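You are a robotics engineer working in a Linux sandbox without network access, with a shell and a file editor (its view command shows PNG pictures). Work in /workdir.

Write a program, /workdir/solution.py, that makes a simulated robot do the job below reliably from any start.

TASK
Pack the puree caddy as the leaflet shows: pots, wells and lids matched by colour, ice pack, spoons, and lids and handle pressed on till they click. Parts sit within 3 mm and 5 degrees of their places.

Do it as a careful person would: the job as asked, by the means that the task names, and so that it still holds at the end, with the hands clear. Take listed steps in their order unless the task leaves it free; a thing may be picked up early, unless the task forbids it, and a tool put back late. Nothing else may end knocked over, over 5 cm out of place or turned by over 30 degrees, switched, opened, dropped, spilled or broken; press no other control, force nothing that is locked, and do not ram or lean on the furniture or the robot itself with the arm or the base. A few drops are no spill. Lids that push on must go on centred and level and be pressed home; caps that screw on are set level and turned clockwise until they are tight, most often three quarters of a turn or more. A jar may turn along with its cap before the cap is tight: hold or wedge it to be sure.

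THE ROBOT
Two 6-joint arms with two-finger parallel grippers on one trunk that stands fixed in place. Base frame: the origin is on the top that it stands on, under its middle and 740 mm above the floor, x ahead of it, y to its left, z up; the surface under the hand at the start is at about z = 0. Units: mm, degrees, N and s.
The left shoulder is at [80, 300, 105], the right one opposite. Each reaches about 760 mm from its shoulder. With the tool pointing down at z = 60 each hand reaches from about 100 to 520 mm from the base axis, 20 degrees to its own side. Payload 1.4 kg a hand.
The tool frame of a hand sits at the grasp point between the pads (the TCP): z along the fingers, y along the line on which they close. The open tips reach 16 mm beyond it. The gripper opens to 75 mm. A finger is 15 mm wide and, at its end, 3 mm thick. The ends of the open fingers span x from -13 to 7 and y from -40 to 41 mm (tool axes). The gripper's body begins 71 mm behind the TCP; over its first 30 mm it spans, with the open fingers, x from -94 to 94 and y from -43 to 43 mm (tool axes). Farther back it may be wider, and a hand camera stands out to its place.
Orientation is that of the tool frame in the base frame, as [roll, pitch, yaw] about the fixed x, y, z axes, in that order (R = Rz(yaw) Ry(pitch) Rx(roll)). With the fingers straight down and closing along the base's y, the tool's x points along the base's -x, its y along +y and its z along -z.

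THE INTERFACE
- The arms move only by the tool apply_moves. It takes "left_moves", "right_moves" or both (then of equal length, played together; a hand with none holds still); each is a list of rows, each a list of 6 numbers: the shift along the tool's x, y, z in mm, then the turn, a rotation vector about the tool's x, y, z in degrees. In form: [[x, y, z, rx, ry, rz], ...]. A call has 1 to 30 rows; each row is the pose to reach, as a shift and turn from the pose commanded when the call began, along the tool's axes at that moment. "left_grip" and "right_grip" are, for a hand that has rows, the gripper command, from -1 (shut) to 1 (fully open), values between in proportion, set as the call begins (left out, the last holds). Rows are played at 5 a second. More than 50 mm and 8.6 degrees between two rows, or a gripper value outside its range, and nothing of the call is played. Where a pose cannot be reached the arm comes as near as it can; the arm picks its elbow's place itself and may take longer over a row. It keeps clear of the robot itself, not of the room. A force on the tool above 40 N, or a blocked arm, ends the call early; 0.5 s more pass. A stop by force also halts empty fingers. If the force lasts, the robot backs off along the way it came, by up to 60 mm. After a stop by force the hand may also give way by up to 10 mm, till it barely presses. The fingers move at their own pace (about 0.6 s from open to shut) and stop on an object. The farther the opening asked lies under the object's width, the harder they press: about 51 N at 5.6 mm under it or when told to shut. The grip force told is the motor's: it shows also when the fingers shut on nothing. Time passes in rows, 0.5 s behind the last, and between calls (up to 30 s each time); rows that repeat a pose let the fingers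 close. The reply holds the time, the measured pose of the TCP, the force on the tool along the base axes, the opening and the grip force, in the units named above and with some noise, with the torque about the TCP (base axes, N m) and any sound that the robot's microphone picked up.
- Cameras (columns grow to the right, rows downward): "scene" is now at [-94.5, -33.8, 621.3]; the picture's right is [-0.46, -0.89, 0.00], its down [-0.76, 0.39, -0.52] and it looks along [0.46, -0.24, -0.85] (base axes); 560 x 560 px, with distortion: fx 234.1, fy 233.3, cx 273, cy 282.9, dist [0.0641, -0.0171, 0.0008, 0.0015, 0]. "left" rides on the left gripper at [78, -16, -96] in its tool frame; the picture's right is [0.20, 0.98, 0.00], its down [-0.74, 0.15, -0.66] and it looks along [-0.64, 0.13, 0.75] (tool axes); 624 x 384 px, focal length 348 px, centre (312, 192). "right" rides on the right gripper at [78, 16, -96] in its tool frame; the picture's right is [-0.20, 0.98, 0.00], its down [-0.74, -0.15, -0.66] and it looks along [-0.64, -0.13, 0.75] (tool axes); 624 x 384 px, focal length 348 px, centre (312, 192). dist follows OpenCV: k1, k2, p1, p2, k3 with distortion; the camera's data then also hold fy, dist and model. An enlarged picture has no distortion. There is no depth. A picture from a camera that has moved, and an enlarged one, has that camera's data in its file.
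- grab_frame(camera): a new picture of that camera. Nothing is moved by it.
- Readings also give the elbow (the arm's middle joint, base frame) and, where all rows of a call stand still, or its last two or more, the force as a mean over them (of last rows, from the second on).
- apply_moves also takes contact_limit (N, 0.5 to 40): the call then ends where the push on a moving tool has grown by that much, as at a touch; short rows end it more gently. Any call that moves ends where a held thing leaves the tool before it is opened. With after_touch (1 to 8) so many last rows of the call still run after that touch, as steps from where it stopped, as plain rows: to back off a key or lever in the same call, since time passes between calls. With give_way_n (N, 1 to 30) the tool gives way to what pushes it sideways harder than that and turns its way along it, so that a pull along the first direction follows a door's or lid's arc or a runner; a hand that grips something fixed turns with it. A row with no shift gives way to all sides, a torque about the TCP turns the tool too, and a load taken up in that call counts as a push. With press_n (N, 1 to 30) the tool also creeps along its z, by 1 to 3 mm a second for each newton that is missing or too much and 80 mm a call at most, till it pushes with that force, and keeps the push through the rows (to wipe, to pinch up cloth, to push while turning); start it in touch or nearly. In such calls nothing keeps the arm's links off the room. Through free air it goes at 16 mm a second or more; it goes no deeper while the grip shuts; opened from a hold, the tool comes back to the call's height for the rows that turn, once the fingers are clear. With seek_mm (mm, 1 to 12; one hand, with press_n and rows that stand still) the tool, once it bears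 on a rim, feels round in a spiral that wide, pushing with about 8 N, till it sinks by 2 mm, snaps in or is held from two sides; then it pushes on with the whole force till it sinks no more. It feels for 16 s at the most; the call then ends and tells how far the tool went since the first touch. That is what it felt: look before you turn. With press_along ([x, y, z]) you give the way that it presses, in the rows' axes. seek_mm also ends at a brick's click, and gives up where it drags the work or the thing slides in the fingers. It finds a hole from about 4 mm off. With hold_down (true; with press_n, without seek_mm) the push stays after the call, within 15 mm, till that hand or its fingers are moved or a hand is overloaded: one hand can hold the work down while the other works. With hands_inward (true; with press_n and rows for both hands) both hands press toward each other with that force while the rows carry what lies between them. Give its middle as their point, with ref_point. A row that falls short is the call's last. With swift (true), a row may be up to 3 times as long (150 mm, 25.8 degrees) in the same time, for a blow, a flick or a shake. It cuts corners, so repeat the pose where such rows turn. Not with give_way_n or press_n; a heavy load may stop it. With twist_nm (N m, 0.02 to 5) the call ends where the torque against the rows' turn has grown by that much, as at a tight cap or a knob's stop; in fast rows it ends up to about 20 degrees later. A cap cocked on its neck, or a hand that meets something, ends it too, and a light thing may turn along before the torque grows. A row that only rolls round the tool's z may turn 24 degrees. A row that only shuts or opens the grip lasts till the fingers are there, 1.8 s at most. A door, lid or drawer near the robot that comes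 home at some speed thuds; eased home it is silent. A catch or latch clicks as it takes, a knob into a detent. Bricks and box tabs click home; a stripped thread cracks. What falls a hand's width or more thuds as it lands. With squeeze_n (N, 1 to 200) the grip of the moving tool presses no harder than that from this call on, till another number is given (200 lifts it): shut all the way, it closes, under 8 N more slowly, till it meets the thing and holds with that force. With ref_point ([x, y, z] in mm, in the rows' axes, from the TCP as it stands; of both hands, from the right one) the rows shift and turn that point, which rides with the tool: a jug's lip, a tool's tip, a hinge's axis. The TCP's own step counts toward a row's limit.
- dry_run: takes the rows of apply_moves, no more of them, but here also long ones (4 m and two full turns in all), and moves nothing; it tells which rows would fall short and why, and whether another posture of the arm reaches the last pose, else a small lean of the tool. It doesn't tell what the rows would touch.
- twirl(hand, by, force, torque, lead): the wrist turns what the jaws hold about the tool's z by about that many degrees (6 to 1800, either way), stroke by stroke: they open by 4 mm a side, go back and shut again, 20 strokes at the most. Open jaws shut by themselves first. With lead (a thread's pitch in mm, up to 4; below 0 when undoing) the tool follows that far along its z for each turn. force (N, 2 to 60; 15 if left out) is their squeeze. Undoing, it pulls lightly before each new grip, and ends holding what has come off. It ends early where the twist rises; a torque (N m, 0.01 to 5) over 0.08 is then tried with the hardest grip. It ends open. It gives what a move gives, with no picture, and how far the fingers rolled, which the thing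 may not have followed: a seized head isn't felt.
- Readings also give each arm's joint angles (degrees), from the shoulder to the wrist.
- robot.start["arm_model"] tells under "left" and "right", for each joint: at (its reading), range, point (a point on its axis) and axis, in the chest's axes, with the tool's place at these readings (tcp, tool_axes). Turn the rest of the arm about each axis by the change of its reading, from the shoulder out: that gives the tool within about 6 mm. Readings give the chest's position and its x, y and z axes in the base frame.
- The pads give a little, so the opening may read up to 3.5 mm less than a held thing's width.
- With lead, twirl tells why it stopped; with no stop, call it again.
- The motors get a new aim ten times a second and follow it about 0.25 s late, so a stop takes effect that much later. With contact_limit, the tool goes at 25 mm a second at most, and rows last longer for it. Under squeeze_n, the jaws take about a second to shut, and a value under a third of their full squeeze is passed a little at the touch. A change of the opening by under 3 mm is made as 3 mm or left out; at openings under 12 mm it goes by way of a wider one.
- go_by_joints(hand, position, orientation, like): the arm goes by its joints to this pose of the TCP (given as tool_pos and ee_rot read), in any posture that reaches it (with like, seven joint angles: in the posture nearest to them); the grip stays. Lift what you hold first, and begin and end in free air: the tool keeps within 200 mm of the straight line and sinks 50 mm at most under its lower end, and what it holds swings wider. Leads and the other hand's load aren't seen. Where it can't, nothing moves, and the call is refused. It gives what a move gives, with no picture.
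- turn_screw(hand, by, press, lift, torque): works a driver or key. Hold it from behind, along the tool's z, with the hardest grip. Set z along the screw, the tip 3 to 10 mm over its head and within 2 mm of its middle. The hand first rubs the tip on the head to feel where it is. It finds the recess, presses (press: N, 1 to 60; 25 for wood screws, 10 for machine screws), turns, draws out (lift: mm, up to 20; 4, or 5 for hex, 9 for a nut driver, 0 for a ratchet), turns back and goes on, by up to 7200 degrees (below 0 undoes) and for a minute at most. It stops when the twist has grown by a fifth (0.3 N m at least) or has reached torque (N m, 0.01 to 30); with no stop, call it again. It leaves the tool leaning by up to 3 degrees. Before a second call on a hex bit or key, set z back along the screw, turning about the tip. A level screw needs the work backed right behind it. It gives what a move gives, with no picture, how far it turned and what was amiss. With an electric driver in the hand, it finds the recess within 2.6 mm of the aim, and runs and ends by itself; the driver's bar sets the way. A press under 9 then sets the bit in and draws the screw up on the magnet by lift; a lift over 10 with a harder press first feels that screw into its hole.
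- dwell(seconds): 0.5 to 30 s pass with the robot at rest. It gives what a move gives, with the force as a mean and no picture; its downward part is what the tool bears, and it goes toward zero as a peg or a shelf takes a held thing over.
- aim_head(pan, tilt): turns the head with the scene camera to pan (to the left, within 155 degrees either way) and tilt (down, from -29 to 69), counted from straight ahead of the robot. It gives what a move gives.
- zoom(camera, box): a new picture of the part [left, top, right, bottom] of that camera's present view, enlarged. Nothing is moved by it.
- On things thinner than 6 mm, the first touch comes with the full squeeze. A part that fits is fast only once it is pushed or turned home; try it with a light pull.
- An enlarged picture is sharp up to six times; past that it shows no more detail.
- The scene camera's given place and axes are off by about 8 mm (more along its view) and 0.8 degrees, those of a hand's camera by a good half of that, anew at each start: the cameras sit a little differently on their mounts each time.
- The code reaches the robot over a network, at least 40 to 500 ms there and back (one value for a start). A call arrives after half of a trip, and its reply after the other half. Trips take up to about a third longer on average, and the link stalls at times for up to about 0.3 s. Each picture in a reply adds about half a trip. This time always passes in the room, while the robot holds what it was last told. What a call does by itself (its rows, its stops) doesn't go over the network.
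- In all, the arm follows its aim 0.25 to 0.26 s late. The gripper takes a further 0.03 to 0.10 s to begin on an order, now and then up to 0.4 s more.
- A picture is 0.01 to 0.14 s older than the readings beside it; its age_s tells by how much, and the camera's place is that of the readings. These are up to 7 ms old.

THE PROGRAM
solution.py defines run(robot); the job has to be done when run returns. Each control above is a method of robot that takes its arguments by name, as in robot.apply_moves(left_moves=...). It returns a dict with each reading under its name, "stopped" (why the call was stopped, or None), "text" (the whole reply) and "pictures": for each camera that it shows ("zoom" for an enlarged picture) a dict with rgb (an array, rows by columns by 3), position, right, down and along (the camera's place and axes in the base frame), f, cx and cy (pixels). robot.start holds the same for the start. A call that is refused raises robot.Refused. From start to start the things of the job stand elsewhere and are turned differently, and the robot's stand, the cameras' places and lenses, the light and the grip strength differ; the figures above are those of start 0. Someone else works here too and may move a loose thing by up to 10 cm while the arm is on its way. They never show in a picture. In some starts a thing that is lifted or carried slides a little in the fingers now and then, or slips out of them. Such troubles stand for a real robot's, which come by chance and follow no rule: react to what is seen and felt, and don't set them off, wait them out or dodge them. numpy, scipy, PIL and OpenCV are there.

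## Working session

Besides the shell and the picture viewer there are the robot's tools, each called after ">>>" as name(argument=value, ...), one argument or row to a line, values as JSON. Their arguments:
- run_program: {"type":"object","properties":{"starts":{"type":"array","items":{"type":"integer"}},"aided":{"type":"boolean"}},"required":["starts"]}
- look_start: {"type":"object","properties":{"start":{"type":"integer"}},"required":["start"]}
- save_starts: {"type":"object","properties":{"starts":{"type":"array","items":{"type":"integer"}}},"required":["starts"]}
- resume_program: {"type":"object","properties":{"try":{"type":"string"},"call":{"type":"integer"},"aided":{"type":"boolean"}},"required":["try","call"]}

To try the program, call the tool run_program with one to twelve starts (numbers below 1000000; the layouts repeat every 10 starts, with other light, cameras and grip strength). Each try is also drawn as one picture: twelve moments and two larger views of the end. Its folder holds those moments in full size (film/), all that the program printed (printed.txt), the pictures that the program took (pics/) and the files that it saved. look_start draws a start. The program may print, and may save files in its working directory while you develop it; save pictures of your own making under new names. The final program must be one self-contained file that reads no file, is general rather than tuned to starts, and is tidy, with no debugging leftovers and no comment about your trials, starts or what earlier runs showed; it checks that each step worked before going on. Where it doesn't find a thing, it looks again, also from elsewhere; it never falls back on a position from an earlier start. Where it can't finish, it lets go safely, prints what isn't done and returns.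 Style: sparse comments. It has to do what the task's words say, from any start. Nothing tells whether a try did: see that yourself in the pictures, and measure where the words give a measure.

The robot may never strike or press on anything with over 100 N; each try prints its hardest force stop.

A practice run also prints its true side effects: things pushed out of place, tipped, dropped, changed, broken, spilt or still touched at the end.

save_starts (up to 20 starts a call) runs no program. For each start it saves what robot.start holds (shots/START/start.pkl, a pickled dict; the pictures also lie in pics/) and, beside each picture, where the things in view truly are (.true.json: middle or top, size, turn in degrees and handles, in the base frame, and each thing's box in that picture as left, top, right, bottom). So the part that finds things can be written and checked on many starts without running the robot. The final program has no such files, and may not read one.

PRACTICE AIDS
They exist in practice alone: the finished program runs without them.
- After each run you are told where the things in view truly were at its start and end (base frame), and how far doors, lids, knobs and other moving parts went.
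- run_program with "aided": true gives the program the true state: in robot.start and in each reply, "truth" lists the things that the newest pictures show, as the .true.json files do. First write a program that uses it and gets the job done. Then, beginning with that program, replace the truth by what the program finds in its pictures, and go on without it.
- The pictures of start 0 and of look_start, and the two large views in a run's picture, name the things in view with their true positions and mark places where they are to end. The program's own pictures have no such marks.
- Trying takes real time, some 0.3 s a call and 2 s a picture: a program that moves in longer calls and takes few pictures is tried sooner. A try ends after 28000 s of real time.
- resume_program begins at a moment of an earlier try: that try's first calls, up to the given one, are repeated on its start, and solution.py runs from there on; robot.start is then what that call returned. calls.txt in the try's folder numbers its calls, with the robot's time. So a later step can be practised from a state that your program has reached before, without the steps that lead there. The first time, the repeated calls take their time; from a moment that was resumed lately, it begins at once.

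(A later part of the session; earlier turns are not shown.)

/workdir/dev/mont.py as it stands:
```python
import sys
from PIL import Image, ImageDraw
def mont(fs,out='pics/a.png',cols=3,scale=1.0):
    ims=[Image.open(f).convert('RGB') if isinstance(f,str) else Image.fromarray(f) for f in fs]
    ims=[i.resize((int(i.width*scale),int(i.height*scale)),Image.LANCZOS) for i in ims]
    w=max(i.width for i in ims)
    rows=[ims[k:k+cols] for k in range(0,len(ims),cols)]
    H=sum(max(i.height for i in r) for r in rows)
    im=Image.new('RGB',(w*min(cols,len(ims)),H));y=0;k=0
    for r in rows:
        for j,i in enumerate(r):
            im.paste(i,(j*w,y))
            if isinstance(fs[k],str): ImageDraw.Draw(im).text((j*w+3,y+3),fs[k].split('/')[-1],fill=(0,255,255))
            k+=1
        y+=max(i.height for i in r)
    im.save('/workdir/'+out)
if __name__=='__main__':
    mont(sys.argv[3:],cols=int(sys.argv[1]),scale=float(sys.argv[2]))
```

```bash
cd /workdir && cat src/h_job.py
```

```text
# ---------------------------------------------------------------- the job

BACK = pose([10, 0, -55])
# Where the hand stands while parts are looked for: position and yaw.
LOOKOUTS = [((240, -500, 150), -20), ((300, -50, 140), 20), ((320, 50, 150), 40),
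            ((290, -410, 160), 20), ((320, -240, 170), 0)]
# Offsets with which a part is offered to its seat, one after the other.
OFFERS = [(0, 0), (0, 0), (1.2, -0.9), (-1.2, 0.9), (0.9, 1.2), (-0.9, -1.2), (2.4, -1.8), (-2.4, 1.8)]


class Job:
    def __init__(self, robot):
        self.robot = robot
        self.arm = Arm(robot)
        self.sight = Sight(robot, self.arm)
        self.plan = Planner(self.arm, self.sight)
        self.free = 0        # the force read with nothing touched
        self.origin = None   # where the carried part may be put back
        self.spots = []      # where pots have stood

    def check(self, stop=None):
        """Raises if the carried part is gone or the last move was stopped."""
        arm, part = self.arm, self.sight.carried
        if stop:
            arm.play([arm.command] * 4)
        if part is not None and arm.width < part.width - 4.5:
            self.sight.carried = part.pose = None
            raise Trouble(f"the {part.name} slipped out of the fingers")
        if part is not None:
            part.pose = arm.pose @ self.sight.held
        if stop:
            raise Trouble(stop)

    def visit(self, T):
        """Takes the empty hand to a pose if there is room and a way; tells whether it did."""
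        room = clearance(hand_solids(T, self.arm.width), self.sight.solids() + FURNITURE)
        if room < 12 or self.arm.kin.margin(T) < 0:
            return False
        try:
            self.check(self.plan.travel(T))
        except Trouble:
            return False
        return True

    def tour(self):
        """Calibrates by looking at the caddy from many sides; returns how often it showed, or 0 if it has moved."""
        sight, sightings = self.sight, []
        for k, (x, y, z, yaw, lean) in enumerate(TOUR, 1):
            sighting = self.visit(hand_pose(sight.caddy[:3, 3] * [1, 1, 0] + [x, y, z], yaw, lean)) and sight.sighting()
            if sighting:
                sightings.append(sighting)
            if not sighting or k in (1, 3, 6, 10, len(TOUR)):
                before = sight.caddy
                sight.track_caddy()
                if norm(gap(before, sight.caddy)) > 1.5:
                    return 0
                if sightings:
                    sight.calibrate(sightings)
        return len(sightings)

    def reach_in(self, hand, distance, width):
        """Lines the open fingers up at a distance from a pose, then moves them straight there, feeling for a touch."""
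        arm = self.arm
        backs = [*np.arange(distance, 2, -5), 2, 2]
        before, *way = [self.plan.eased(hand @ pose([0, 0, -back]), (0, 0, 12)) for back in backs]
        self.check(arm.move(before, width=width))
        if arm.settle(before, tolerance=1.5, tries=15) > 4:
            raise Trouble("the fingers would not line up")
        trail = arm.command @ inv(arm.pose)
        self.check(arm.play([trail @ T for T in way], contact_limit=18))
        arm.settle(hand, tolerance=1)

    def slide_caddy(self, by):
        """Slides the empty caddy away from the robot, by the web between its far wells."""
        arm, sight = self.arm, self.sight
        hold = hand_pose(apply(sight.caddy, [0, 42, 4]), yaw_of(sight.caddy) + 90)
        self.check(self.plan.travel(raised(hold, 45)))
        self.reach_in(hold, 22, 75)
        arm.grip(0, squeeze_n=25)
        if arm.width > 25:
            arm.settle(pose([by, 0, 0]) @ hold, tolerance=2, tries=int(by / 3))
        arm.grip(70, squeeze_n=200)
        self.back_off()
        sight.track_caddy()

    def prepare(self):
        sight = self.sight
        for pan in (0, 0, 12, -12, 25, -25):
            if pan:
                sight.turn_head(pan)
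            if sight.find_caddy():
                break
        else:
            raise Trouble("the caddy was not found")
        sight.survey(by_hand=False)
        for _ in range(6):
            sightings = self.tour()
            if sightings >= 4 and sight.caddy[0, 3] < 250:
                self.slide_caddy(275 - sight.caddy[0, 3])
            elif sightings >= 8:
                return self.search(sight.parts)
        raise Trouble("the caddy did not show well enough to calibrate on")

    def search(self, parts):
        """Looks from place to place till these parts have shown."""
        here = self.arm.pose[:3, 3]
        for lookout in [None] + sorted(LOOKOUTS, key=lambda lookout: norm(lookout[0] - here)):
            if all(part.pose is not None for part in parts):
                return
            if lookout is None or self.visit(self.plan.eased(hand_pose(*lookout))):
                self.sight.survey()

    def lifted(self, hand, height):
        """A hand pose with the carried part raised, and tipped about its foot where the arm's reach demands."""
        return self.plan.eased(raised(hand, height), self.sight.held[:3, 3])

    def lift(self, hand, height):
        """Draws the carried part straight up from where that hand pose holds it."""
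        arm = self.arm
        for _ in range(15):
            risen = arm.pose[2, 3] - hand[2, 3]
            if risen > height:
                return
            self.check(arm.steer(self.lifted(hand, risen + 6), self.sight.held[:3, 3], 6))
        raise Trouble(f"the {self.sight.carried.name} is stuck")

    def look_round(self, pot, turns):
        """The hand camera's views of a pot from several sides."""
        over = apply(pot.pose, pot.flank.middle) * [1, 1, 0] + UP * 135
        hands = [self.plan.eased(hand_pose(over, bearing(over - self.arm.kin.base) + turn)) for turn in turns]
        return [self.sight.hand_view() for hand in hands if self.visit(hand)]

    def find_fallen(self, pot):
        """Looks for a pot that lies anyhow: with the head camera, then from close by."""
        sight, pot.votes = self.sight, 0
        for lookout in LOOKOUTS[:3]:
            self.visit(self.plan.eased(hand_pose(*lookout)))
            for view, pot.pose in sight.spot_fallen(pot):
                views = [view] + self.look_round(pot, (-60, 0, 60))
                pot.pose = sight.measure_fallen(pot, views)
                if pot.pose is not None:
                    sight.check_neighbours(pot, views)
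                    return

    def stand_up(self, pot):
        """Sets a fallen pot on its foot or, for want of room, first lays it elsewhere."""
        arm, sight, plan = self.arm, self.sight, self.plan
        try:
            hand, rest = plan.choose_righting(pot, self.spots + list(apply(sight.caddy, [[-88, 0, 0], [88, 0, 0]])))
            self.check(plan.travel(plan.eased(hand @ BACK)))
            self.reach_in(hand, 35, pot.width + 14)
            self.take_hold(pot, rest)
        except Trouble:
            pot.pose = None
            raise
        self.lift(arm.pose, 30)
        self.put_back()

    def locate(self, part):
        """Finds a part that was lost. A pot may have fallen over; every other time, that is looked for first."""
        part.losses += 1
        if part.losses % 2:
            self.search([part])
        if part.pose is None and isinstance(part, Pot):
            self.find_fallen(part)
        self.search([part])
        if part.pose is None:
            raise Trouble(f"the {part.name} was not found")

    def recover(self, pot):
        """Finds a pot that was lost, stands it up if it lies, and looks for its label from all sides."""
        sight, pot.sunk = self.sight, 0
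        for _ in range(4):
            if pot.pose is None:
                self.locate(pot)
            if pot.fallen:
                self.stand_up(pot)
            elif sight.find_again(pot, self.look_round(pot, (-105, 105, 0)) + [sight.scene_view(pot.pose[:3, 3], 200)]):
                return
            else:
                pot.pose = None
        raise Trouble(f"the {pot.name} would not stand")

    def take_hold(self, part, origin):
        arm, sight = self.arm, self.sight
        arm.grip(0, squeeze_n=part.squeeze)
        if abs(arm.width - part.width + 1) > 3.5:
            raise Trouble(f"the fingers did not close on the {part.name}")
        sight.carried, sight.held, self.origin = part, inv(arm.pose) @ part.pose, origin

    def pick(self, part):
        """Takes a part and lifts it; returns the turn it is to have in its seat."""
        arm, sight, plan = self.arm, self.sight, self.plan
        arm.grip(min(75, part.width + 30), squeeze_n=200)
        for _ in range(6):
            if part.pose is None:
                (self.recover if isinstance(part, Pot) else self.locate)(part)
            side, twist = plan.choose_grasp(part)
            if side is None:
                part.pose = None
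                raise Trouble(f"there is no room to take the {part.name}")
            self.check(plan.travel(plan.eased(part.grasp(part.pose, *side) @ BACK)))
            if sight.check_round(part):
                break
        else:
            raise Trouble(f"the {part.name} was not where it had shown")

        def grasp():
            yaw, lean = side
            return part.grasp(part.pose, yaw if part.round else yaw + wrap(yaw_of(part.pose) - yaw, 180), lean)

        self.reach_in(grasp(), 23 + part.height - part.grip - part.bite, part.width + 14)
        planned, close = part.pose, [sight.hand_view(part)]
        shown = (sight.find(part, close, planned, least=0.25)
                 or filled(close, part.look, planned, sight.screens(part, planned)) > 0.7)
        if not shown or norm(gap(planned, part.pose)[:3]) > 5:
            raise Trouble(f"the {part.name} is not between the fingers")
        arm.settle(grasp(), tolerance=0.8)
        self.take_hold(part, part.pose)
        if clearance(part.solids(raised(part.pose, 8)), [(CADDY, sight.caddy)]) < 0.5:
            part.sunk = part.depth
        if part.sunk:
            self.lift(arm.pose, part.sunk - 2)
        elif isinstance(part, Pot):
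            self.spots.append(part.pose[:3, 3])
        self.check(arm.play([raised(arm.command, z) for z in (4, 10, 16, 16)]))
        with contextlib.suppress(Trouble):  # it is measured again over the caddy
            sight.measure_held([sight.hand_view(part), sight.scene_view(apply(part.pose, part.look.middle), 120)])
        return twist

    def seat(self, part, twist):
        T = self.sight.caddy @ part.seat @ upright([0, 0, 0], twist)
        if isinstance(part, Lid):
            T[:2, 3] = apply(part.pot.pose, UP * 50)[:2]
        return T

    def line_up(self, part, twist):
        """Brings the carried part to above its seat; returns the hand's pose with it seated."""
        arm, sight = self.arm, self.sight
        for _ in range(5):
            planned = self.seat(part, twist) @ inv(sight.held)
            above = self.lifted(pose(part.hover) @ planned, part.depth + 12)
            self.check(self.plan.travel(above))
            arm.settle(above, sight.held[:3, 3], 1.5)
            self.check()
            sight.measure_held(sight.caddy_views())
            seated = self.seat(part, twist) @ inv(sight.held)
            if norm(gap(planned, seated)) < 5:
                if any(part.hover):
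                    self.check(arm.move(self.lifted(seated, part.depth + 8), speed=40))
                return seated
        raise Trouble(f"the {part.name} would not line up")

    def lower(self, seated, start):
        """Lowers the carried part from a height till it bears; tells whether that is with the hand at seated."""
        arm, foot = self.arm, self.sight.held[:3, 3]
        arm.settle(self.lifted(seated, start), foot)
        self.check()
        self.check(arm.steer(self.lifted(seated, start), foot, -2.5))
        self.free = arm.force[2]
        for _ in range(25):
            height, push = (apply(arm.pose, foot) - apply(seated, foot))[2], arm.force[2] - self.free
            if push > (4 if height < 3 else 13) or height < -5:
                break
            if push < 4:
                self.check(arm.steer(self.lifted(seated, height - 3), foot, -np.clip(height - 1, 2, 4)))
            else:
                self.check(arm.play([raised(arm.command, -1.5)] * 2))
        return abs(height) < 3.5

    def press(self, snaps):
        """Pushes down ever harder till a snap is heard."""
        arm = self.arm
        for _ in range(22):
            if arm.snaps > snaps or arm.force[2] > 37 or arm.play([raised(arm.command, -1.2)] * 2):
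                break
        return arm.snaps > snaps

    def ease_off(self):
        self.arm.play([raised(self.arm.command, max(0, self.arm.force[2] - self.free - 2) / 2.8)] * 2)

    def put(self, part, twist):
        arm = self.arm
        for x, y in OFFERS:
            seated = pose([x, y, 0]) @ self.line_up(part, twist)
            snaps = arm.snaps
            home = self.lower(seated, part.depth + 4) and (not part.clicks or self.press(snaps))
            self.ease_off()
            if home:
                break
            self.lift(seated, part.depth + 6)
        else:
            raise Trouble(f"the {part.name} would not go home")
        self.let_go(part)

    def put_back(self):
        """Sets the carried part down outside its seat."""
        part, hand = self.sight.carried, self.origin @ inv(self.sight.held)
        self.check(self.plan.travel(self.lifted(hand, part.sunk + 15)))
        self.lower(hand, part.sunk + 8)
        self.ease_off()
        self.let_go(part)
        foot = [*part.pose[:2, 3], part.floor(self.origin)]
        part.pose = upright(foot, yaw_of(part.pose)) if tilt_of(self.origin) < 45 else None

    def let_go(self, part):
        arm = self.arm
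        part.pose, self.sight.carried = arm.pose @ self.sight.held, None
        arm.grip(part.width + 12, squeeze_n=200)
        self.back_off()

    def back_off(self):
        start = self.arm.pose
        self.arm.move(start @ pose([0, 0, -28]), self.plan.eased(start @ BACK), speed=80)

    def measure_seated(self, part, twist):
        """How far a part shows off its seat, or None if it does not show there."""
        views, screens = self.sight.caddy_views(), self.sight.solids(part)
        seat, middle = self.seat(part, twist), pose(part.look.middle)
        T, share, _ = fit_outline(views, part.look, seat, [3, 3, 3, 2, 2, 0 if part.round else 2], screens=screens)
        if share < 0.55:
            return None
        miss = gap(seat @ middle, T @ middle)
        part.pose = upright(seat[:3, 3] + miss[:3] * [1, 1, 0], yaw_of(part.pose if part.round else T))
        if isinstance(part, Pot):
            part.read_label(views, screens)
            miss[5] = wrap(yaw_of(part.pose) - yaw_of(seat))
        return miss

    def inspect(self, part, twist):
        """Makes sure by sight that a part sits in its place; in doubt, looks again from elsewhere."""
        here = self.arm.pose
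        part.pose = upright(self.seat(part, twist)[:3, 3], yaw_of(part.pose))
        for shift in (None, (25, 30, 15), (25, -30, 15)):
            if shift:
                self.visit(self.plan.eased(pose(shift) @ here))
            miss = self.measure_seated(part, twist)
            if miss is not None and norm(miss[:3]) < 3 and norm(miss[3:]) < 4:
                return
        if miss is None:
            seat, part.pose = part.pose, None
            self.sight.survey()
            if part.pose is not None and norm(gap(seat, part.pose)[:3]) > 20:
                raise Trouble(f"the {part.name} has left its place")
            part.pose = seat
        elif not part.clicks and part.sunk < part.depth:
            part.sunk = part.depth
            raise Trouble(f"the {part.name} sits askew")
        print(f"The {part.name} went home by feel, but the pictures do not confirm its place.")

    def pack(self, part):
        twist = 0
        for _ in range(7):
            try:
                if self.sight.carried is not None and not part.sunk:
                    self.put_back()
                if self.sight.carried is None:
                    twist = self.pick(part)
                self.put(part, twist)
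                self.inspect(part, twist)
                part.packed = True
                return
            except (Trouble, self.robot.Refused) as trouble:
                print(f"Trying again: {trouble}.")
                if self.sight.carried is None:
                    self.arm.grip(min(75, part.width + 14), squeeze_n=200)
                    self.back_off()
        raise Trouble(f"the {part.name} could not be packed")

    def work(self):
        self.prepare()
        far, near = (part for part in self.sight.parts if isinstance(part, Spoon))
        for part in self.sight.parts:
            if part is far and far.pose is not None and near.pose is not None:
                near.pose, far.pose = sorted((far.pose, near.pose), key=lambda T: norm(T[:3, 3] - self.arm.kin.base))
            self.pack(part)

    def stand_clear(self):
        """Empties the hand, if need be, and takes it away from the work."""
        if self.sight.carried is not None:
            try:
                self.put_back()
            except Trouble:
                if self.sight.carried is not None:
                    self.arm.play([raised(self.arm.command, -z) for z in range(5, 250, 5)], contact_limit=15)
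                    self.let_go(self.sight.carried)
        if self.sight.caddy is not None:
            any(self.visit(self.plan.eased(hand_pose(*lookout))) for lookout in LOOKOUTS)
```

```bash
cd /workdir && cat src/e_parts.py; cat src/f_sight.py
```

```text
# ---------------------------------------------------------------- the parts

class Part:
    """A loose part. Its frame stands at the middle of its foot, and the fingers close along its y."""

    round = False           # may be held from any side
    clicks = False
    squeeze = 200
    may_tip = 28            # while it is carried
    hover = (0, 0, 0)       # where it is lined up, from just over its seat
    twists = ((0, 0),)      # turns it may have in its seat, each with a cost
    leans = range(0, 41, 5)
    turns = (0,)            # turns at which it is looked for
    floors = (0, 9, 14, 30)

    def __init__(self, name, look, bodies, seat):
        self.name, self.look, self.seat = name, look, pose(seat)
        self.bodies = [Solid(vertices) for vertices in bodies]
        self.height = max(vertices[:, 2].max() for vertices in bodies)
        self.pose, self.packed, self.losses = None, False, 0

    def solids(self, T=None):
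        return [(body, self.pose if T is None else T) for body in self.bodies]

    def floor(self, T):
        return min(apply(T, body.vertices)[:, 2].min() for body in self.bodies)

    def grasp(self, T, yaw, lean):
        """The hand's pose that holds the part when it stands at T."""
        hand = hand_pose(apply(T, UP * self.grip), yaw, lean) @ pose([3, 0, -self.bite])
        return raised(hand, max(0, self.floor(T) + 1.5 - apply(hand, [[6, 0, 16], [-12, 0, 16]])[:, 2].min()))


# grip: height of the hold; bite: how far beyond the TCP that lies; depth: how far the part goes into its seat;
# foot, sunk: the height it stands at on its board, and how deep in a holder.

class Pot(Part):
    width, grip, bite, depth, foot, sunk = 50, 41, 5, 24, 14, 0
    round, squeeze = True, 25
    twists = [(turn, abs(turn)) for turn in range(-160, 181, 20)]

    def __init__(self, tint, well):
        puree = Look([(circle(23.8, 43.9), tint), (circle(23, 50), tint)], "overlap")
        super().__init__(f"{tint} pot", puree, [turned((25, 0), (25, 50), count=24)], well - UP * self.depth)
        self.flank = Look([(turned((23.3, 2), (23.3, 44)), f"{tint} wall")])
        self.votes = 0

    @property
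    def fallen(self):
        return tilt_of(self.pose) > 14

    @property
    def may_tip(self):
        return 40 if self.fallen else 10

    def lying(self, middle):
        """Poses round a point that cover the ways in which the pot may have fallen, its two ends not told apart."""
        ways = [(tilt, toward) for tilt, span in ((0, 1), (45, 360), (90, 180)) for toward in range(0, span, 30)]
        return [tipped(middle, *way) @ pose(-self.flank.middle) for way in ways]

    def mouth(self, view, T, screens):
        """How much the top of the pot at T looks the part: a clear rim round bare puree."""
        rim = next(self.flank.outline(view, T))[0]
        rim = rim[(rim[:, 2] > 43) & view.shows(apply(T, rim + UP * 11), screens)]
        eye = apply(inv(T), view.T[:3, 3]) - UP * self.height
        score = filled([view], self.look, T, screens) * np.clip(eye[2] / norm(eye), 0, 0.5)
        if len(rim):
            c = view.colours(apply(T, [rim + UP * 3, rim + UP * 11])) / view.white + 0.01
            paleness = np.nan_to_num(c.min(2) / c.max(2)).mean(1)
            score += paleness[0] - paleness[1]
        return score

    def read_label(self, views, screens):
        """Turns the pose to where the label has shown so far; returns that turn, or None if it has not shown."""
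        self.votes = ends, edge = 0.8 * self.votes + sum(label_votes(view, self.pose, screens) for view in views)
        best = (edge + 10 * ends).argmax()
        if edge[best] < 2.5 or ends[best] < 0.15:
            return None
        self.pose, self.votes = self.pose @ upright([0, 0, 0], best), np.roll(self.votes, -best, 1)
        return wrap(best)


class Lid(Part):
    width, grip, bite, depth, foot, sunk = 56, 7, 10.5, 7, 9, 0
    round, clicks, squeeze = True, True, 40
    hover = (-12, 0, 0)  # toward the cameras
    floors = (*Part.floors, 56)
    twists = [(turn, 0) for turn in range(0, 360, 20)]

    def __init__(self, tint, pot):
        look = Look([(turned((28, 0), (28, 10.4), (27.1, 12)), tint)])
        super().__init__(f"{tint} lid", look, [turned((28, 0), (28, 12), count=24)], apply(pot.seat, UP * 43))
        self.pot = pot


class IcePack(Part):
    width, grip, bite, depth, foot, sunk = 19, 50, 3, 24, 4, 10
    turns, floors = range(-18, 19, 6), (4,)
    hover = (0, 0, 31)  # above the lids
    twists = ((0, 0), (180, 100))

    def __init__(self):
        look = Look([(block((-55, 55), (-9.3, 9.3), (0, 61.5), 4.5), "blue")])
        super().__init__("ice pack", look, [block((-55, 55), (-9.5, 9.5), (0, 62))], -UP * self.depth)


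class Spoon(Part):
    width, grip, bite, depth, foot, sunk = 7, 103, 3, 24, 11, 22
    floors = (11,)
    twists = ((0, 0), (180, 100))

    def __init__(self, name, y):
        ball = turned(*[(np.cos(a), np.sin(a)) for a in np.radians(np.arange(-75, 76, 30))], count=12)
        bowl = ball * [11, 3.5, 15] + UP * 104
        shaft = [turned((5.5, 0), (5.5, 30), count=24), turned((5.5, 28), (6.5, 38), (6.5, 72), (4, 90), count=24)]
        look = Look([(piece, "red") for piece in shaft] + [(bowl, None)])
        super().__init__(name, look, shaft + [bowl], (100, y, -self.depth))


class Handle(Part):
    width, grip, bite, depth, foot, sunk = 18, 106, -12, 20, 13, 20
    turns, floors = range(-12, 13, 4), (13,)
    clicks, leans = True, range(-15, 41, 5)
    twists = ((0, 0), (180, 100))

    def __init__(self):
        bend = [(60 + 22 * np.cos(a), 84 + 22 * np.sin(a)) for a in np.radians([0, 30, 60, 90])]
        line = [(82, 22)] + bend + [(44, 106)]
        collar, peg = rod((82, 20), (82, 23), 9.3), rod((82, 0), (82, 21), 5)
        half = [rod(a, b, 6) for a, b in zip(line, line[1:])] + [collar, peg]
        pieces = half + [piece * [-1, 1, 1] for piece in half] + [block((-45, 45), (-9, 9), (98, 114), 2.5)]
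        super().__init__("handle", Look([(piece, "grey") for piece in pieces]), pieces, -UP * self.depth)


class Rack:
    """The block that holds the spoons and the handle; its pose is that of the handle in it."""

    body, pose = Solid(block((-102, 102), (-62, 20), (-13, 20))), None

    def solids(self):
        return [(self.body, self.pose)]


BOARDS = 14  # the highest top that parts are laid out on
PUREES = {"orange": "carrot", "green": "pea", "purple": "plum", "yellow": "banana"}
CADDY = Solid(block((-118, 118), (-85, 85), (-DECK, 0)))
TABLE = Solid(block((-200, 900), (-1000, 600), (-60, 0)))
# Kept clear of: the leaflet's stand, the bin beside the work and the arm's own foot.
FURNITURE = [(Solid(vertices), np.eye(4)) for vertices in (
    np.vstack([block((480, 800), (-530, -50), (0, 1)), block((590, 800), (-530, -50), (0, 280))]),
    block((150, 450), (-900, -625), (0, 100)), turned((48, 0), (48, 165), count=16) + [60, -300, 0])]


def list_parts(colours):
    """The parts in the leaflet's order, for wells of these colours."""
    pots = [Pot(PUREES[colour], well) for colour, well in zip(colours, WELLS)]
    lids = [Lid(colour, pot) for colour, pot in zip(colours, pots)]
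    return pots + lids + [IcePack(), Spoon("far spoon", 52), Spoon("near spoon", -52), Handle()]


def level(z):
    """Everything below a height."""
    return [(TABLE, pose(UP * z))]


# ---------------------------------------------------------------- what stands where

class Sight:
    """The cameras, and where they have shown the caddy and the parts to be."""

    def __init__(self, robot, arm):
        self.robot, self.arm, self.kin = robot, arm, arm.kin
        self.scene = robot.start["pictures"]["scene"]
        self.lens = View(robot.start["pictures"]["right"], inv(arm.read))
        self.scene_fix = self.drift = np.eye(4)
        self.scene_white = self.hand_white = np.ones(3)
        self.caddy = self.look = self.carried = self.held = None
        self.parts, self.rack = [], Rack()

    def hand_view(self, part=None):
        """The hand camera's picture, enlarged round a part if one is given."""
        if part is None:
            picture = self.robot.grab_frame(camera="right")["pictures"]["right"]
        else:
            points = apply(part.pose, np.vstack([body.vertices for body in part.bodies]))
            uv, size = self.lens.project(points, self.arm.pose @ self.lens.T @ self.kin.mount()), self.lens.size
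            low, high = np.clip([uv.min(0) - 30, uv.max(0) + 30], 0, size)
            half = size / 2 * np.clip(((high - low) / size).max(), 0.35, 1)
            middle = np.clip((low + high) / 2, half, size - half)
            box = [int(v) for v in np.r_[middle - half, middle + half]]
            picture = self.robot.zoom(camera="right", box=box)["pictures"]["zoom"]
        view = View(picture, self.kin.error(self.arm.q), self.kin.mount())
        view.white, view.screens = self.hand_white, hand_solids(self.arm.pose, self.arm.width)[:5]
        return view

    def scene_view(self, centre, radius):
        """An enlarged picture of what lies within radius of a point."""
        wide = View(self.scene, self.scene_fix)
        half = np.clip(wide.f * radius / norm(centre - wide.T[:3, 3]), 47, 270)
        middle = np.clip(wide.project(centre), half, wide.size - half)
        box = [int(v) for v in np.r_[middle - half, middle + half]]
        view = View(self.robot.zoom(camera="scene", box=box)["pictures"]["zoom"], self.scene_fix)
        view.white, view.screens, view.trust = self.scene_white, self.arm.solids(), 0.3
        return view

    def solids(self, *apart):
        """The caddy, the rack and the parts whose places are known, but for these."""
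        solids = [(CADDY, self.caddy)]
        for thing in self.parts + [self.rack]:
            if thing.pose is not None and thing not in apart:
                solids += thing.solids()
        return solids

    def screens(self, part, T):
        """What may hide a part that stands at T."""
        return self.solids(part) + level(T[2, 3] + part.sunk - 2.5)

    def turn_head(self, by):
        """Turns the head from where it was first aimed."""
        pan, tilt = self.robot.start["head pan, tilt"]
        self.robot.aim_head(pan=pan + by, tilt=tilt)
        self.scene = self.robot.grab_frame(camera="scene")["pictures"]["scene"]

    def find_caddy(self):
        """Looks for the caddy all over the arm's reach, and lists the parts for the colours of its wells."""
        ahead = upright([290, -240, DECK], -90)
        caddy = match_caddy(self.scene_view(ahead[:3, 3], 400), ahead, 220, 40)
        scene = self.scene_view(caddy[:3, 3], 170)
        caddy = match_caddy(scene, caddy, 16, 4)
        scene.white = self.scene_white = deck_colour(scene, caddy)
        colours = ring_colours(scene, caddy)
        self.look = caddy_look(colours)
        in_scene, share, _ = fit_outline([scene], self.look, caddy, [10, 10, 15, 2, 2, 3])
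        if share > 0.6:
            self.caddy, self.scene_fix, self.parts = caddy, caddy @ inv(in_scene), list_parts(colours)
        return share > 0.6

    def sighting(self):
        """The joints, the hand camera's given pose, the caddy's pose as it sees it and its white; or None."""
        view = self.hand_view()
        seen = match_caddy(view, self.caddy, 30, 6)
        view.white = deck_colour(view, seen)
        for reach in (6, 3):
            seen, share, length = fit_outline([view], self.look, seen, [10, 10, 10, 4, 4, 4], reach=reach)
        return (self.arm.q, view.given, inv(view.T) @ seen, view.white) if share > 0.6 and length > 300 else None

    def calibrate(self, sightings):
        """Fits the errors of the arm and of both cameras to sightings of the caddy."""
        caddy = self.kin.fit([sighting[:3] for sighting in sightings], inv(self.drift) @ self.caddy)
        shift = caddy @ inv(self.caddy)
        self.caddy, self.scene_fix, self.drift = caddy, shift @ self.scene_fix, shift @ self.drift
        self.hand_white = np.median([sighting[3] for sighting in sightings], axis=0)
        for thing in self.parts + [self.rack]:
            if thing.pose is not None:
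                thing.pose = shift @ thing.pose

    def track_caddy(self):
        """Measures the caddy anew with the head camera, and returns the view. What is packed goes with it."""
        scene = self.scene_view(apply(self.caddy, UP * 20), 170)
        screens = self.solids()[1:]
        T, share, _ = fit_outline([scene], self.look, self.caddy, [2, 2, 0, 0, 0, 1], screens=screens)
        if share < 0.7:
            wide = self.scene_view(self.caddy[:3, 3], 280)
            guess = match_caddy(wide, self.caddy, 130, 40)
            moved = fit_outline([wide], self.look, guess, [6, 6, 0, 0, 0, 3], screens=screens)
            if moved[1] > share:
                scene, (T, share, _) = wide, moved
        if share < 0.45:
            raise Trouble("the caddy was not found")
        for part in self.parts:
            if part.packed:
                part.pose = T @ inv(self.caddy) @ part.pose
        self.caddy = T
        return scene

    def caddy_views(self):
        """Both cameras' views of the caddy, made to agree on where it is."""
        hand, scene = self.hand_view(), self.track_caddy()
        spread = [0.7] * 3 + [0.35] * 3
        seen, share, _ = fit_outline([hand], self.look, self.caddy, spread, hand.T, 4, self.solids()[1:])
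        if share > 0.6:
            hand.T = self.caddy @ inv(seen) @ hand.T
        return [hand, scene]

    def may_stand(self, T):
        """Whether a pose is beside the caddy, on it, or in one of its seats."""
        p = apply(inv(self.caddy), T[:3, 3])
        seated = any(norm(p - part.seat[:3, 3]) < 10 for part in self.parts)
        return abs(p[0]) > 118 or abs(p[1]) > 85 or p[2] > -6 or seated

    def candidates(self, part, views, near, reach, least=0.68):
        """Poses within reach of a guess at which a standing part shows, each with how well it does."""
        guesses = [near]
        if reach:
            turns = [nudge(near, np.r_[0, 0, 0, 0, 0, turn]) for turn in part.turns]
            screens = self.screens(part, near)
            guesses = [view.slid(T, part.look.middle, z) for view in views
                       for T in match_outline(view, part.look, turns, reach, screens, 4) for z in part.floors]
        others = [other.pose[:3, 3] for other in self.parts if other is not part and other.pose is not None]
        found, spread = [], [6, 6, 0.7, 0, 0, 4 if len(part.turns) > 1 else 0]
        for guess in guesses:
            screens = self.screens(part, guess)
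            if reach and filled(views, part.look, guess, screens) < 0.25:
                continue
            T, share, length = fit_outline(views, part.look, guess, spread, screens=screens)
            if share > least and length > 50 and all(norm(T[:3, 3] - p) > 40 for p in others) and self.may_stand(T):
                found.append((share ** 2 * np.sqrt(length) * (1.15 if abs(T[2, 3] - part.foot) < 2.5 else 1), T))
        return found

    def find(self, part, views, near, reach=0, least=0.68):
        """Looks for a standing part within reach of a guess, and keeps its pose if it is there."""
        found = self.candidates(part, views, near, reach, least)
        if found:
            before, part.pose = part.pose, max(found, key=lambda item: item[0])[1]
            if isinstance(part, Pot):
                part.votes *= before is not None and norm(gap(before, part.pose)) < 7
                part.read_label(views, self.solids(part))
            if isinstance(part, Handle) and (self.rack.pose is None or norm(gap(self.rack.pose, part.pose)) < 10):
                self.rack.pose = part.pose
            if isinstance(part, Spoon) and self.rack.pose is not None:
                part.pose = upright(part.pose[:3, 3], yaw_of(self.rack.pose))
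        return bool(found)

    def survey(self, by_hand=True):
        """Looks all over the table for the parts whose places are not known."""
        places = np.array([[320, y, 30] for y in (20, -240, -490)])
        views = [(self.scene_view(place, 220), place) for place in places]
        if by_hand:
            hand = self.hand_view()
            views.append((hand, hand.on_plane(hand.size * [0.5, 0.3], 30)))
        found = []
        for part, (view, place) in itertools.product(self.parts, views):
            if part.pose is None:
                near = upright([place[0], place[1], part.foot], yaw_of(self.caddy))
                found += [(score, part, view, T) for score, T in self.candidates(part, [view], near, 170)]
        for _, part, view, T in sorted(found, key=lambda item: -item[0]):
            if part.pose is None:
                self.find(part, [view], T, least=0.6)

    def fit_fallen(self, pot, views, guesses, rise):
        """Poses of a pot that may lie anyhow, fitted from guesses whose height is good to rise; each with a score."""
        screens = self.solids(pot)
        others = [other.pose[:2, 3] for other in self.parts if other is not pot and other.pose is not None]
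        for guess in guesses:
            pivot = pose(apply(guess, pot.flank.middle))
            T, share, length = fit_outline(views, pot.flank, guess, [8, 8, rise, 15, 15, 15], pivot, screens=screens)
            if share > 0.35 and all(norm(apply(T, pot.flank.middle)[:2] - p) > 40 for p in others):
                yield share * length * filled(views, pot.flank, T, screens), T

    def spot_fallen(self, pot):
        """The head camera's three best guesses at where a fallen pot lies, each with its view."""
        found = []
        for place in itertools.product((170, 370), (50, -150, -350), [35]):
            view = self.scene_view(np.array(place), 190)
            guesses = match_outline(view, pot.flank, pot.lying(place), 125, self.solids(pot), 4)
            found += [(score, view, T) for score, T in self.fit_fallen(pot, [view], guesses, 4)]
        best = []
        for _, view, T in sorted(found, key=lambda item: -item[0]):
            if all(norm(apply(T, pot.flank.middle) - apply(other, pot.flank.middle)) > 30 for _, other in best):
                best.append((view, T))
        return best[:3]

    def measure_fallen(self, pot, views):
        """The pose of a fallen pot that the first view has shown; None if the others do not bear it out."""
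        middle = pose(apply(pot.pose, pot.flank.middle))
        guesses = [T for z in (28, 42, 56) for T in pot.lying(views[0].slid(middle, [0, 0, 0], z)[:3, 3])]
        score, T = max(self.fit_fallen(pot, views, guesses, 8), key=lambda item: item[0], default=(0, None))
        if score < 30:
            return None
        ends = [T, T @ pose(2 * pot.flank.middle, rot([180, 0, 0]))]
        mouths = [sum(pot.mouth(view, end, self.solids(pot)) for view in views) for end in ends]
        T = ends[np.argmax(mouths)]
        return tipped(T[:3, 3], tilt_of(T), bearing(T[:, 2])) if max(mouths) > 0.25 else None

    def find_again(self, part, views):
        """Looks for a standing part where it was, then nearby."""
        return (self.find(part, views, part.pose, least=0.6)
                or any(self.find(part, [view], part.pose) for view in views)
                or self.find(part, views, part.pose, 120))

    def check_neighbours(self, part, views):
        """Looks again at the loose parts round a part; tells whether they stand as they did."""
        same = True
        for other in self.parts:
            before = other.pose
            if other is part or other.packed or before is None or norm(before[:3, 3] - part.pose[:3, 3]) > 250:
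                continue
            screens = self.screens(other, before)
            if sum(len(edge_points(view, other.look, before, 1, screens)[0]) for view in views) > 45:
                self.find_again(other, views)
                same &= norm(gap(before, other.pose)) < 6
        return same

    def check_round(self, part):
        """Looks again at a part and its neighbours; tells whether all stand as they did."""
        before, views = part.pose, [self.hand_view(), self.scene_view(part.pose[:3, 3], 200)]
        if not self.find_again(part, views):
            part.pose = None
            return False
        return self.check_neighbours(part, views) and norm(gap(before, part.pose)) < 6

    def measure_held(self, views):
        """Measures how the carried part sits in the fingers."""
        part, hand = self.carried, self.arm.pose
        spread = [3, 1.2, 3, 1, 4, 0 if part.round else 1]
        screens = self.solids(part)

        def fit(x, z, pitch, reach=4):
            guess = hand @ pose([x, 0, z], rot([0, pitch, 0])) @ self.held
            return fit_outline(views, part.look, guess, spread, hand, reach, screens)

        T, share, length = max(fit(0, 0, 0, 2), fit(0, 0, 0), key=lambda found: found[1])
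        if share < 0.8 or norm(gap(T, hand @ self.held)) > 2.5:
            slides = itertools.product((0, -6, 6), (0, 6, 12, -6), (0, -7, 7, -14, 14, -22, 22))
            fits = [fit(*slide) for slide in slides] + [(T, share, length)]
            T, share, length = max(fits, key=lambda found: found[1] * found[2])
        if share < 0.55 or length < 50:
            raise Trouble(f"the {part.name} does not show in the fingers")
        part.pose = T
        if isinstance(part, Pot):
            part.read_label(views, screens)
        self.held = inv(hand) @ part.pose
```

```bash
cd /workdir && cat dev/main.py; cat dev/lib.py; cat dev/t_yaw2.py; ls runs/044_start605 runs/044_start605/pics | head -30
```

```text
_run=run
def run(robot):
    try: _run(robot)
    except Exception: note('!!',_tb.format_exc())
    dump()
import sys,glob,pickle,json
sys.path.insert(0,'/workdir/dev')
from mont import mont
exec(''.join(open(f).read() for f in sorted(glob.glob('/workdir/src/[a-y]_*.py'))))
np.set_printoptions(precision=2,suppress=True,linewidth=170)
def load(run):
    out=[]
    for d in pickle.load(open(f'/workdir/runs/{run}/views.pkl','rb')):
        v=View.__new__(View); v.__dict__.update(d); v.rgb=cv2.imdecode(d['png'],1).astype(np.float32); v.size=np.array(v.rgb.shape[1::-1]); v.trust=0.3 if v.size[0]==560 else 1.0; v.screens=hand_solids(v.hand,v.width)[:5] if hasattr(v,'hand') and v.size[0]!=560 else []; out.append(v)
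    return out
def u8(v,gain=1): return np.clip(v.rgb*gain,0,255).astype(np.uint8)
def draw(im,uv,col=(0,255,255),s=1):
    for p in np.asarray(uv).reshape(-1,2):
        if np.isfinite(p).all() and abs(p).max()<5000: cv2.circle(im,tuple(((p*s-.5)*16).astype(int).tolist()),14,col,-1,cv2.LINE_AA,4)
    return im

def true_pose(v,n):
    t=v.tr[n]; return v.W@upright(t['centre'][:2]+[t['foot_top_z'][0]],t['yaw'])
def overlay(v,look,T,screens=(),reach=1.5,gain=1.5,im=None):
    im=u8(v,gain) if im is None else im
    p,n,px,sc=edge_points(v,look,T,reach,list(screens))
    draw(im,v.project(apply(T,p)),(0,255,255)); draw(im,px,(255,0,255)); return im
def start_of(s): return pickle.load(open(f'/workdir/shots/{s}/start.pkl','rb'))
class FakeRobot:
    def __init__(s,start=0): s.start=start_of(start%10)
def make_parts(cols=('orange','green','purple','yellow')):
    pots=[Pot(PUREES[c],w) for c,w in zip(cols,WELLS)]
    return pots+[Lid(c,p) for c,p in zip(cols,pots)]+[IcePack(),Spoon('far spoon',52),Spoon('near spoon',-52),Handle()]
def job_at(v,start=0):
    """A Job whose state is that when view v was taken."""
    j=Job(FakeRobot(start)); s=j.sight; s.parts=make_parts(); s.caddy=v.caddy; s.rack.pose=v.rack; j.arm.kin.values=getattr(v,'kin',j.arm.kin.values); s.colours=('orange','green','purple','yellow'); s.look=caddy_look(s.colours)
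    for p in s.parts:
        p.pose=v.poses.get(p.name)
        if p.name==v.carried: s.carried=p; s.held=v.held
    j.arm.q=v.q; j.arm.read=inv(j.arm.kin.error(v.q))@v.hand; j.arm.width=v.width
    if v.size[0]==560: v.screens=j.arm.solids()
    j.P={p.name:p for p in s.parts}
    return j
def index(vs): print(' '.join(f"{i}:{v.tag[:6]}{'S' if v.size[0]==560 else ''}@{int(v.t)}" for i,v in enumerate(vs)))
def ideal_job(s,dx=0,dy=0,dyaw=0):
    """A Job with everything at its true place in layout s."""
    j=Job(FakeRobot(s)); S=j.sight; th=[]
    for f in glob.glob(f'/workdir/shots/{s}/pics/*.true.json'): th+=json.load(open(f))['things']
    def get(n): 
        out=[]
        for t in th:
            if t['name']==n and t['centre'] not in [o['centre'] for o in out]: out.append(t)
        return [upright(t['centre'][:2]+[t['foot_top_z'][0]],t['yaw']) for t in sorted(out,key=lambda t:t['centre'][1])]
    S.caddy=nudge(raised(get('puree caddy')[0],30),np.r_[dx,dy,0,0,0,dyaw]); S.parts=make_parts(); j.P={p.name:p for p in S.parts}
    for p in S.parts:
        n=p.name.replace(' pot',' puree pot').replace(' lid',' pot lid').replace('handle','caddy handle')
        p.pose=get('feeding spoon')[p.name=='near spoon'] if 'spoon' in n else get(n)[0]
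    S.rack.pose=j.P['handle'].pose
    return j
from lib import *
for d in sorted(glob.glob('/workdir/runs/03[78]_*')+glob.glob('/workdir/runs/041_*')):
    run=d.split('/')[-1]; vs=load(run); st=int(run.split('start')[1]); out=[]
    for name in ('carrot pot','pea pot','plum pot','banana pot'):
        votes=0; best=[]
        for i,v in enumerate(vs):
            if v.part==name and v.poses[name] is not None and v.tag in('check_round','pick','caddy_views','track_caddy') and (v.carried==name or v.tag in('check_round','pick')):
                j=job_at(v,st); p=j.P[name]
                T=p.pose if v.carried is None else v.hand@v.held
                votes=votes+label_votes(v,T,j.sight.solids(p))
        if isinstance(votes,int): continue
        ends,edge=votes; b=(edge+10*ends).argmax(); out.append('%5.1f %4.2f %4d'%(edge[b],ends[b],wrap(b)))
    print(st,' | '.join(out))
vs=load('037_start301')
k=[i for i,v in enumerate(vs) if v.part=='pea pot' and v.tag in('check_round','pick','caddy_views','track_caddy')]
ims=[]
for i in k:
    v=vs[i]; T=v.poses['pea pot'] if v.carried is None else v.hand@v.held
    c=v.project(apply(T,[0,0,30])); r=v.scale(T[:3,3])*48
    M=np.array([[120/r,0,120-c[0]*120/r],[0,120/r,120-c[1]*120/r]]); ims.append(cv2.warpAffine(u8(v,1.3),M,(240,240),flags=cv2.INTER_CUBIC))
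mont(ims,cols=6)
runs/044_start605:
calls.txt
film
film.png
gaps.pkl
notes.txt
pics
printed.txt
solution.py
views.pkl

runs/044_start605/pics:
000_left.json
000_left.png
000_right.json
000_right.png
000_scene.json
000_scene.png
001_zoom.json
001_zoom.png
002_zoom.json
002_zoom.png
003_zoom.json
003_zoom.png
004_zoom.json
004_zoom.png
005_zoom.json
005_zoom.png
008_right.json
008_right.png
```

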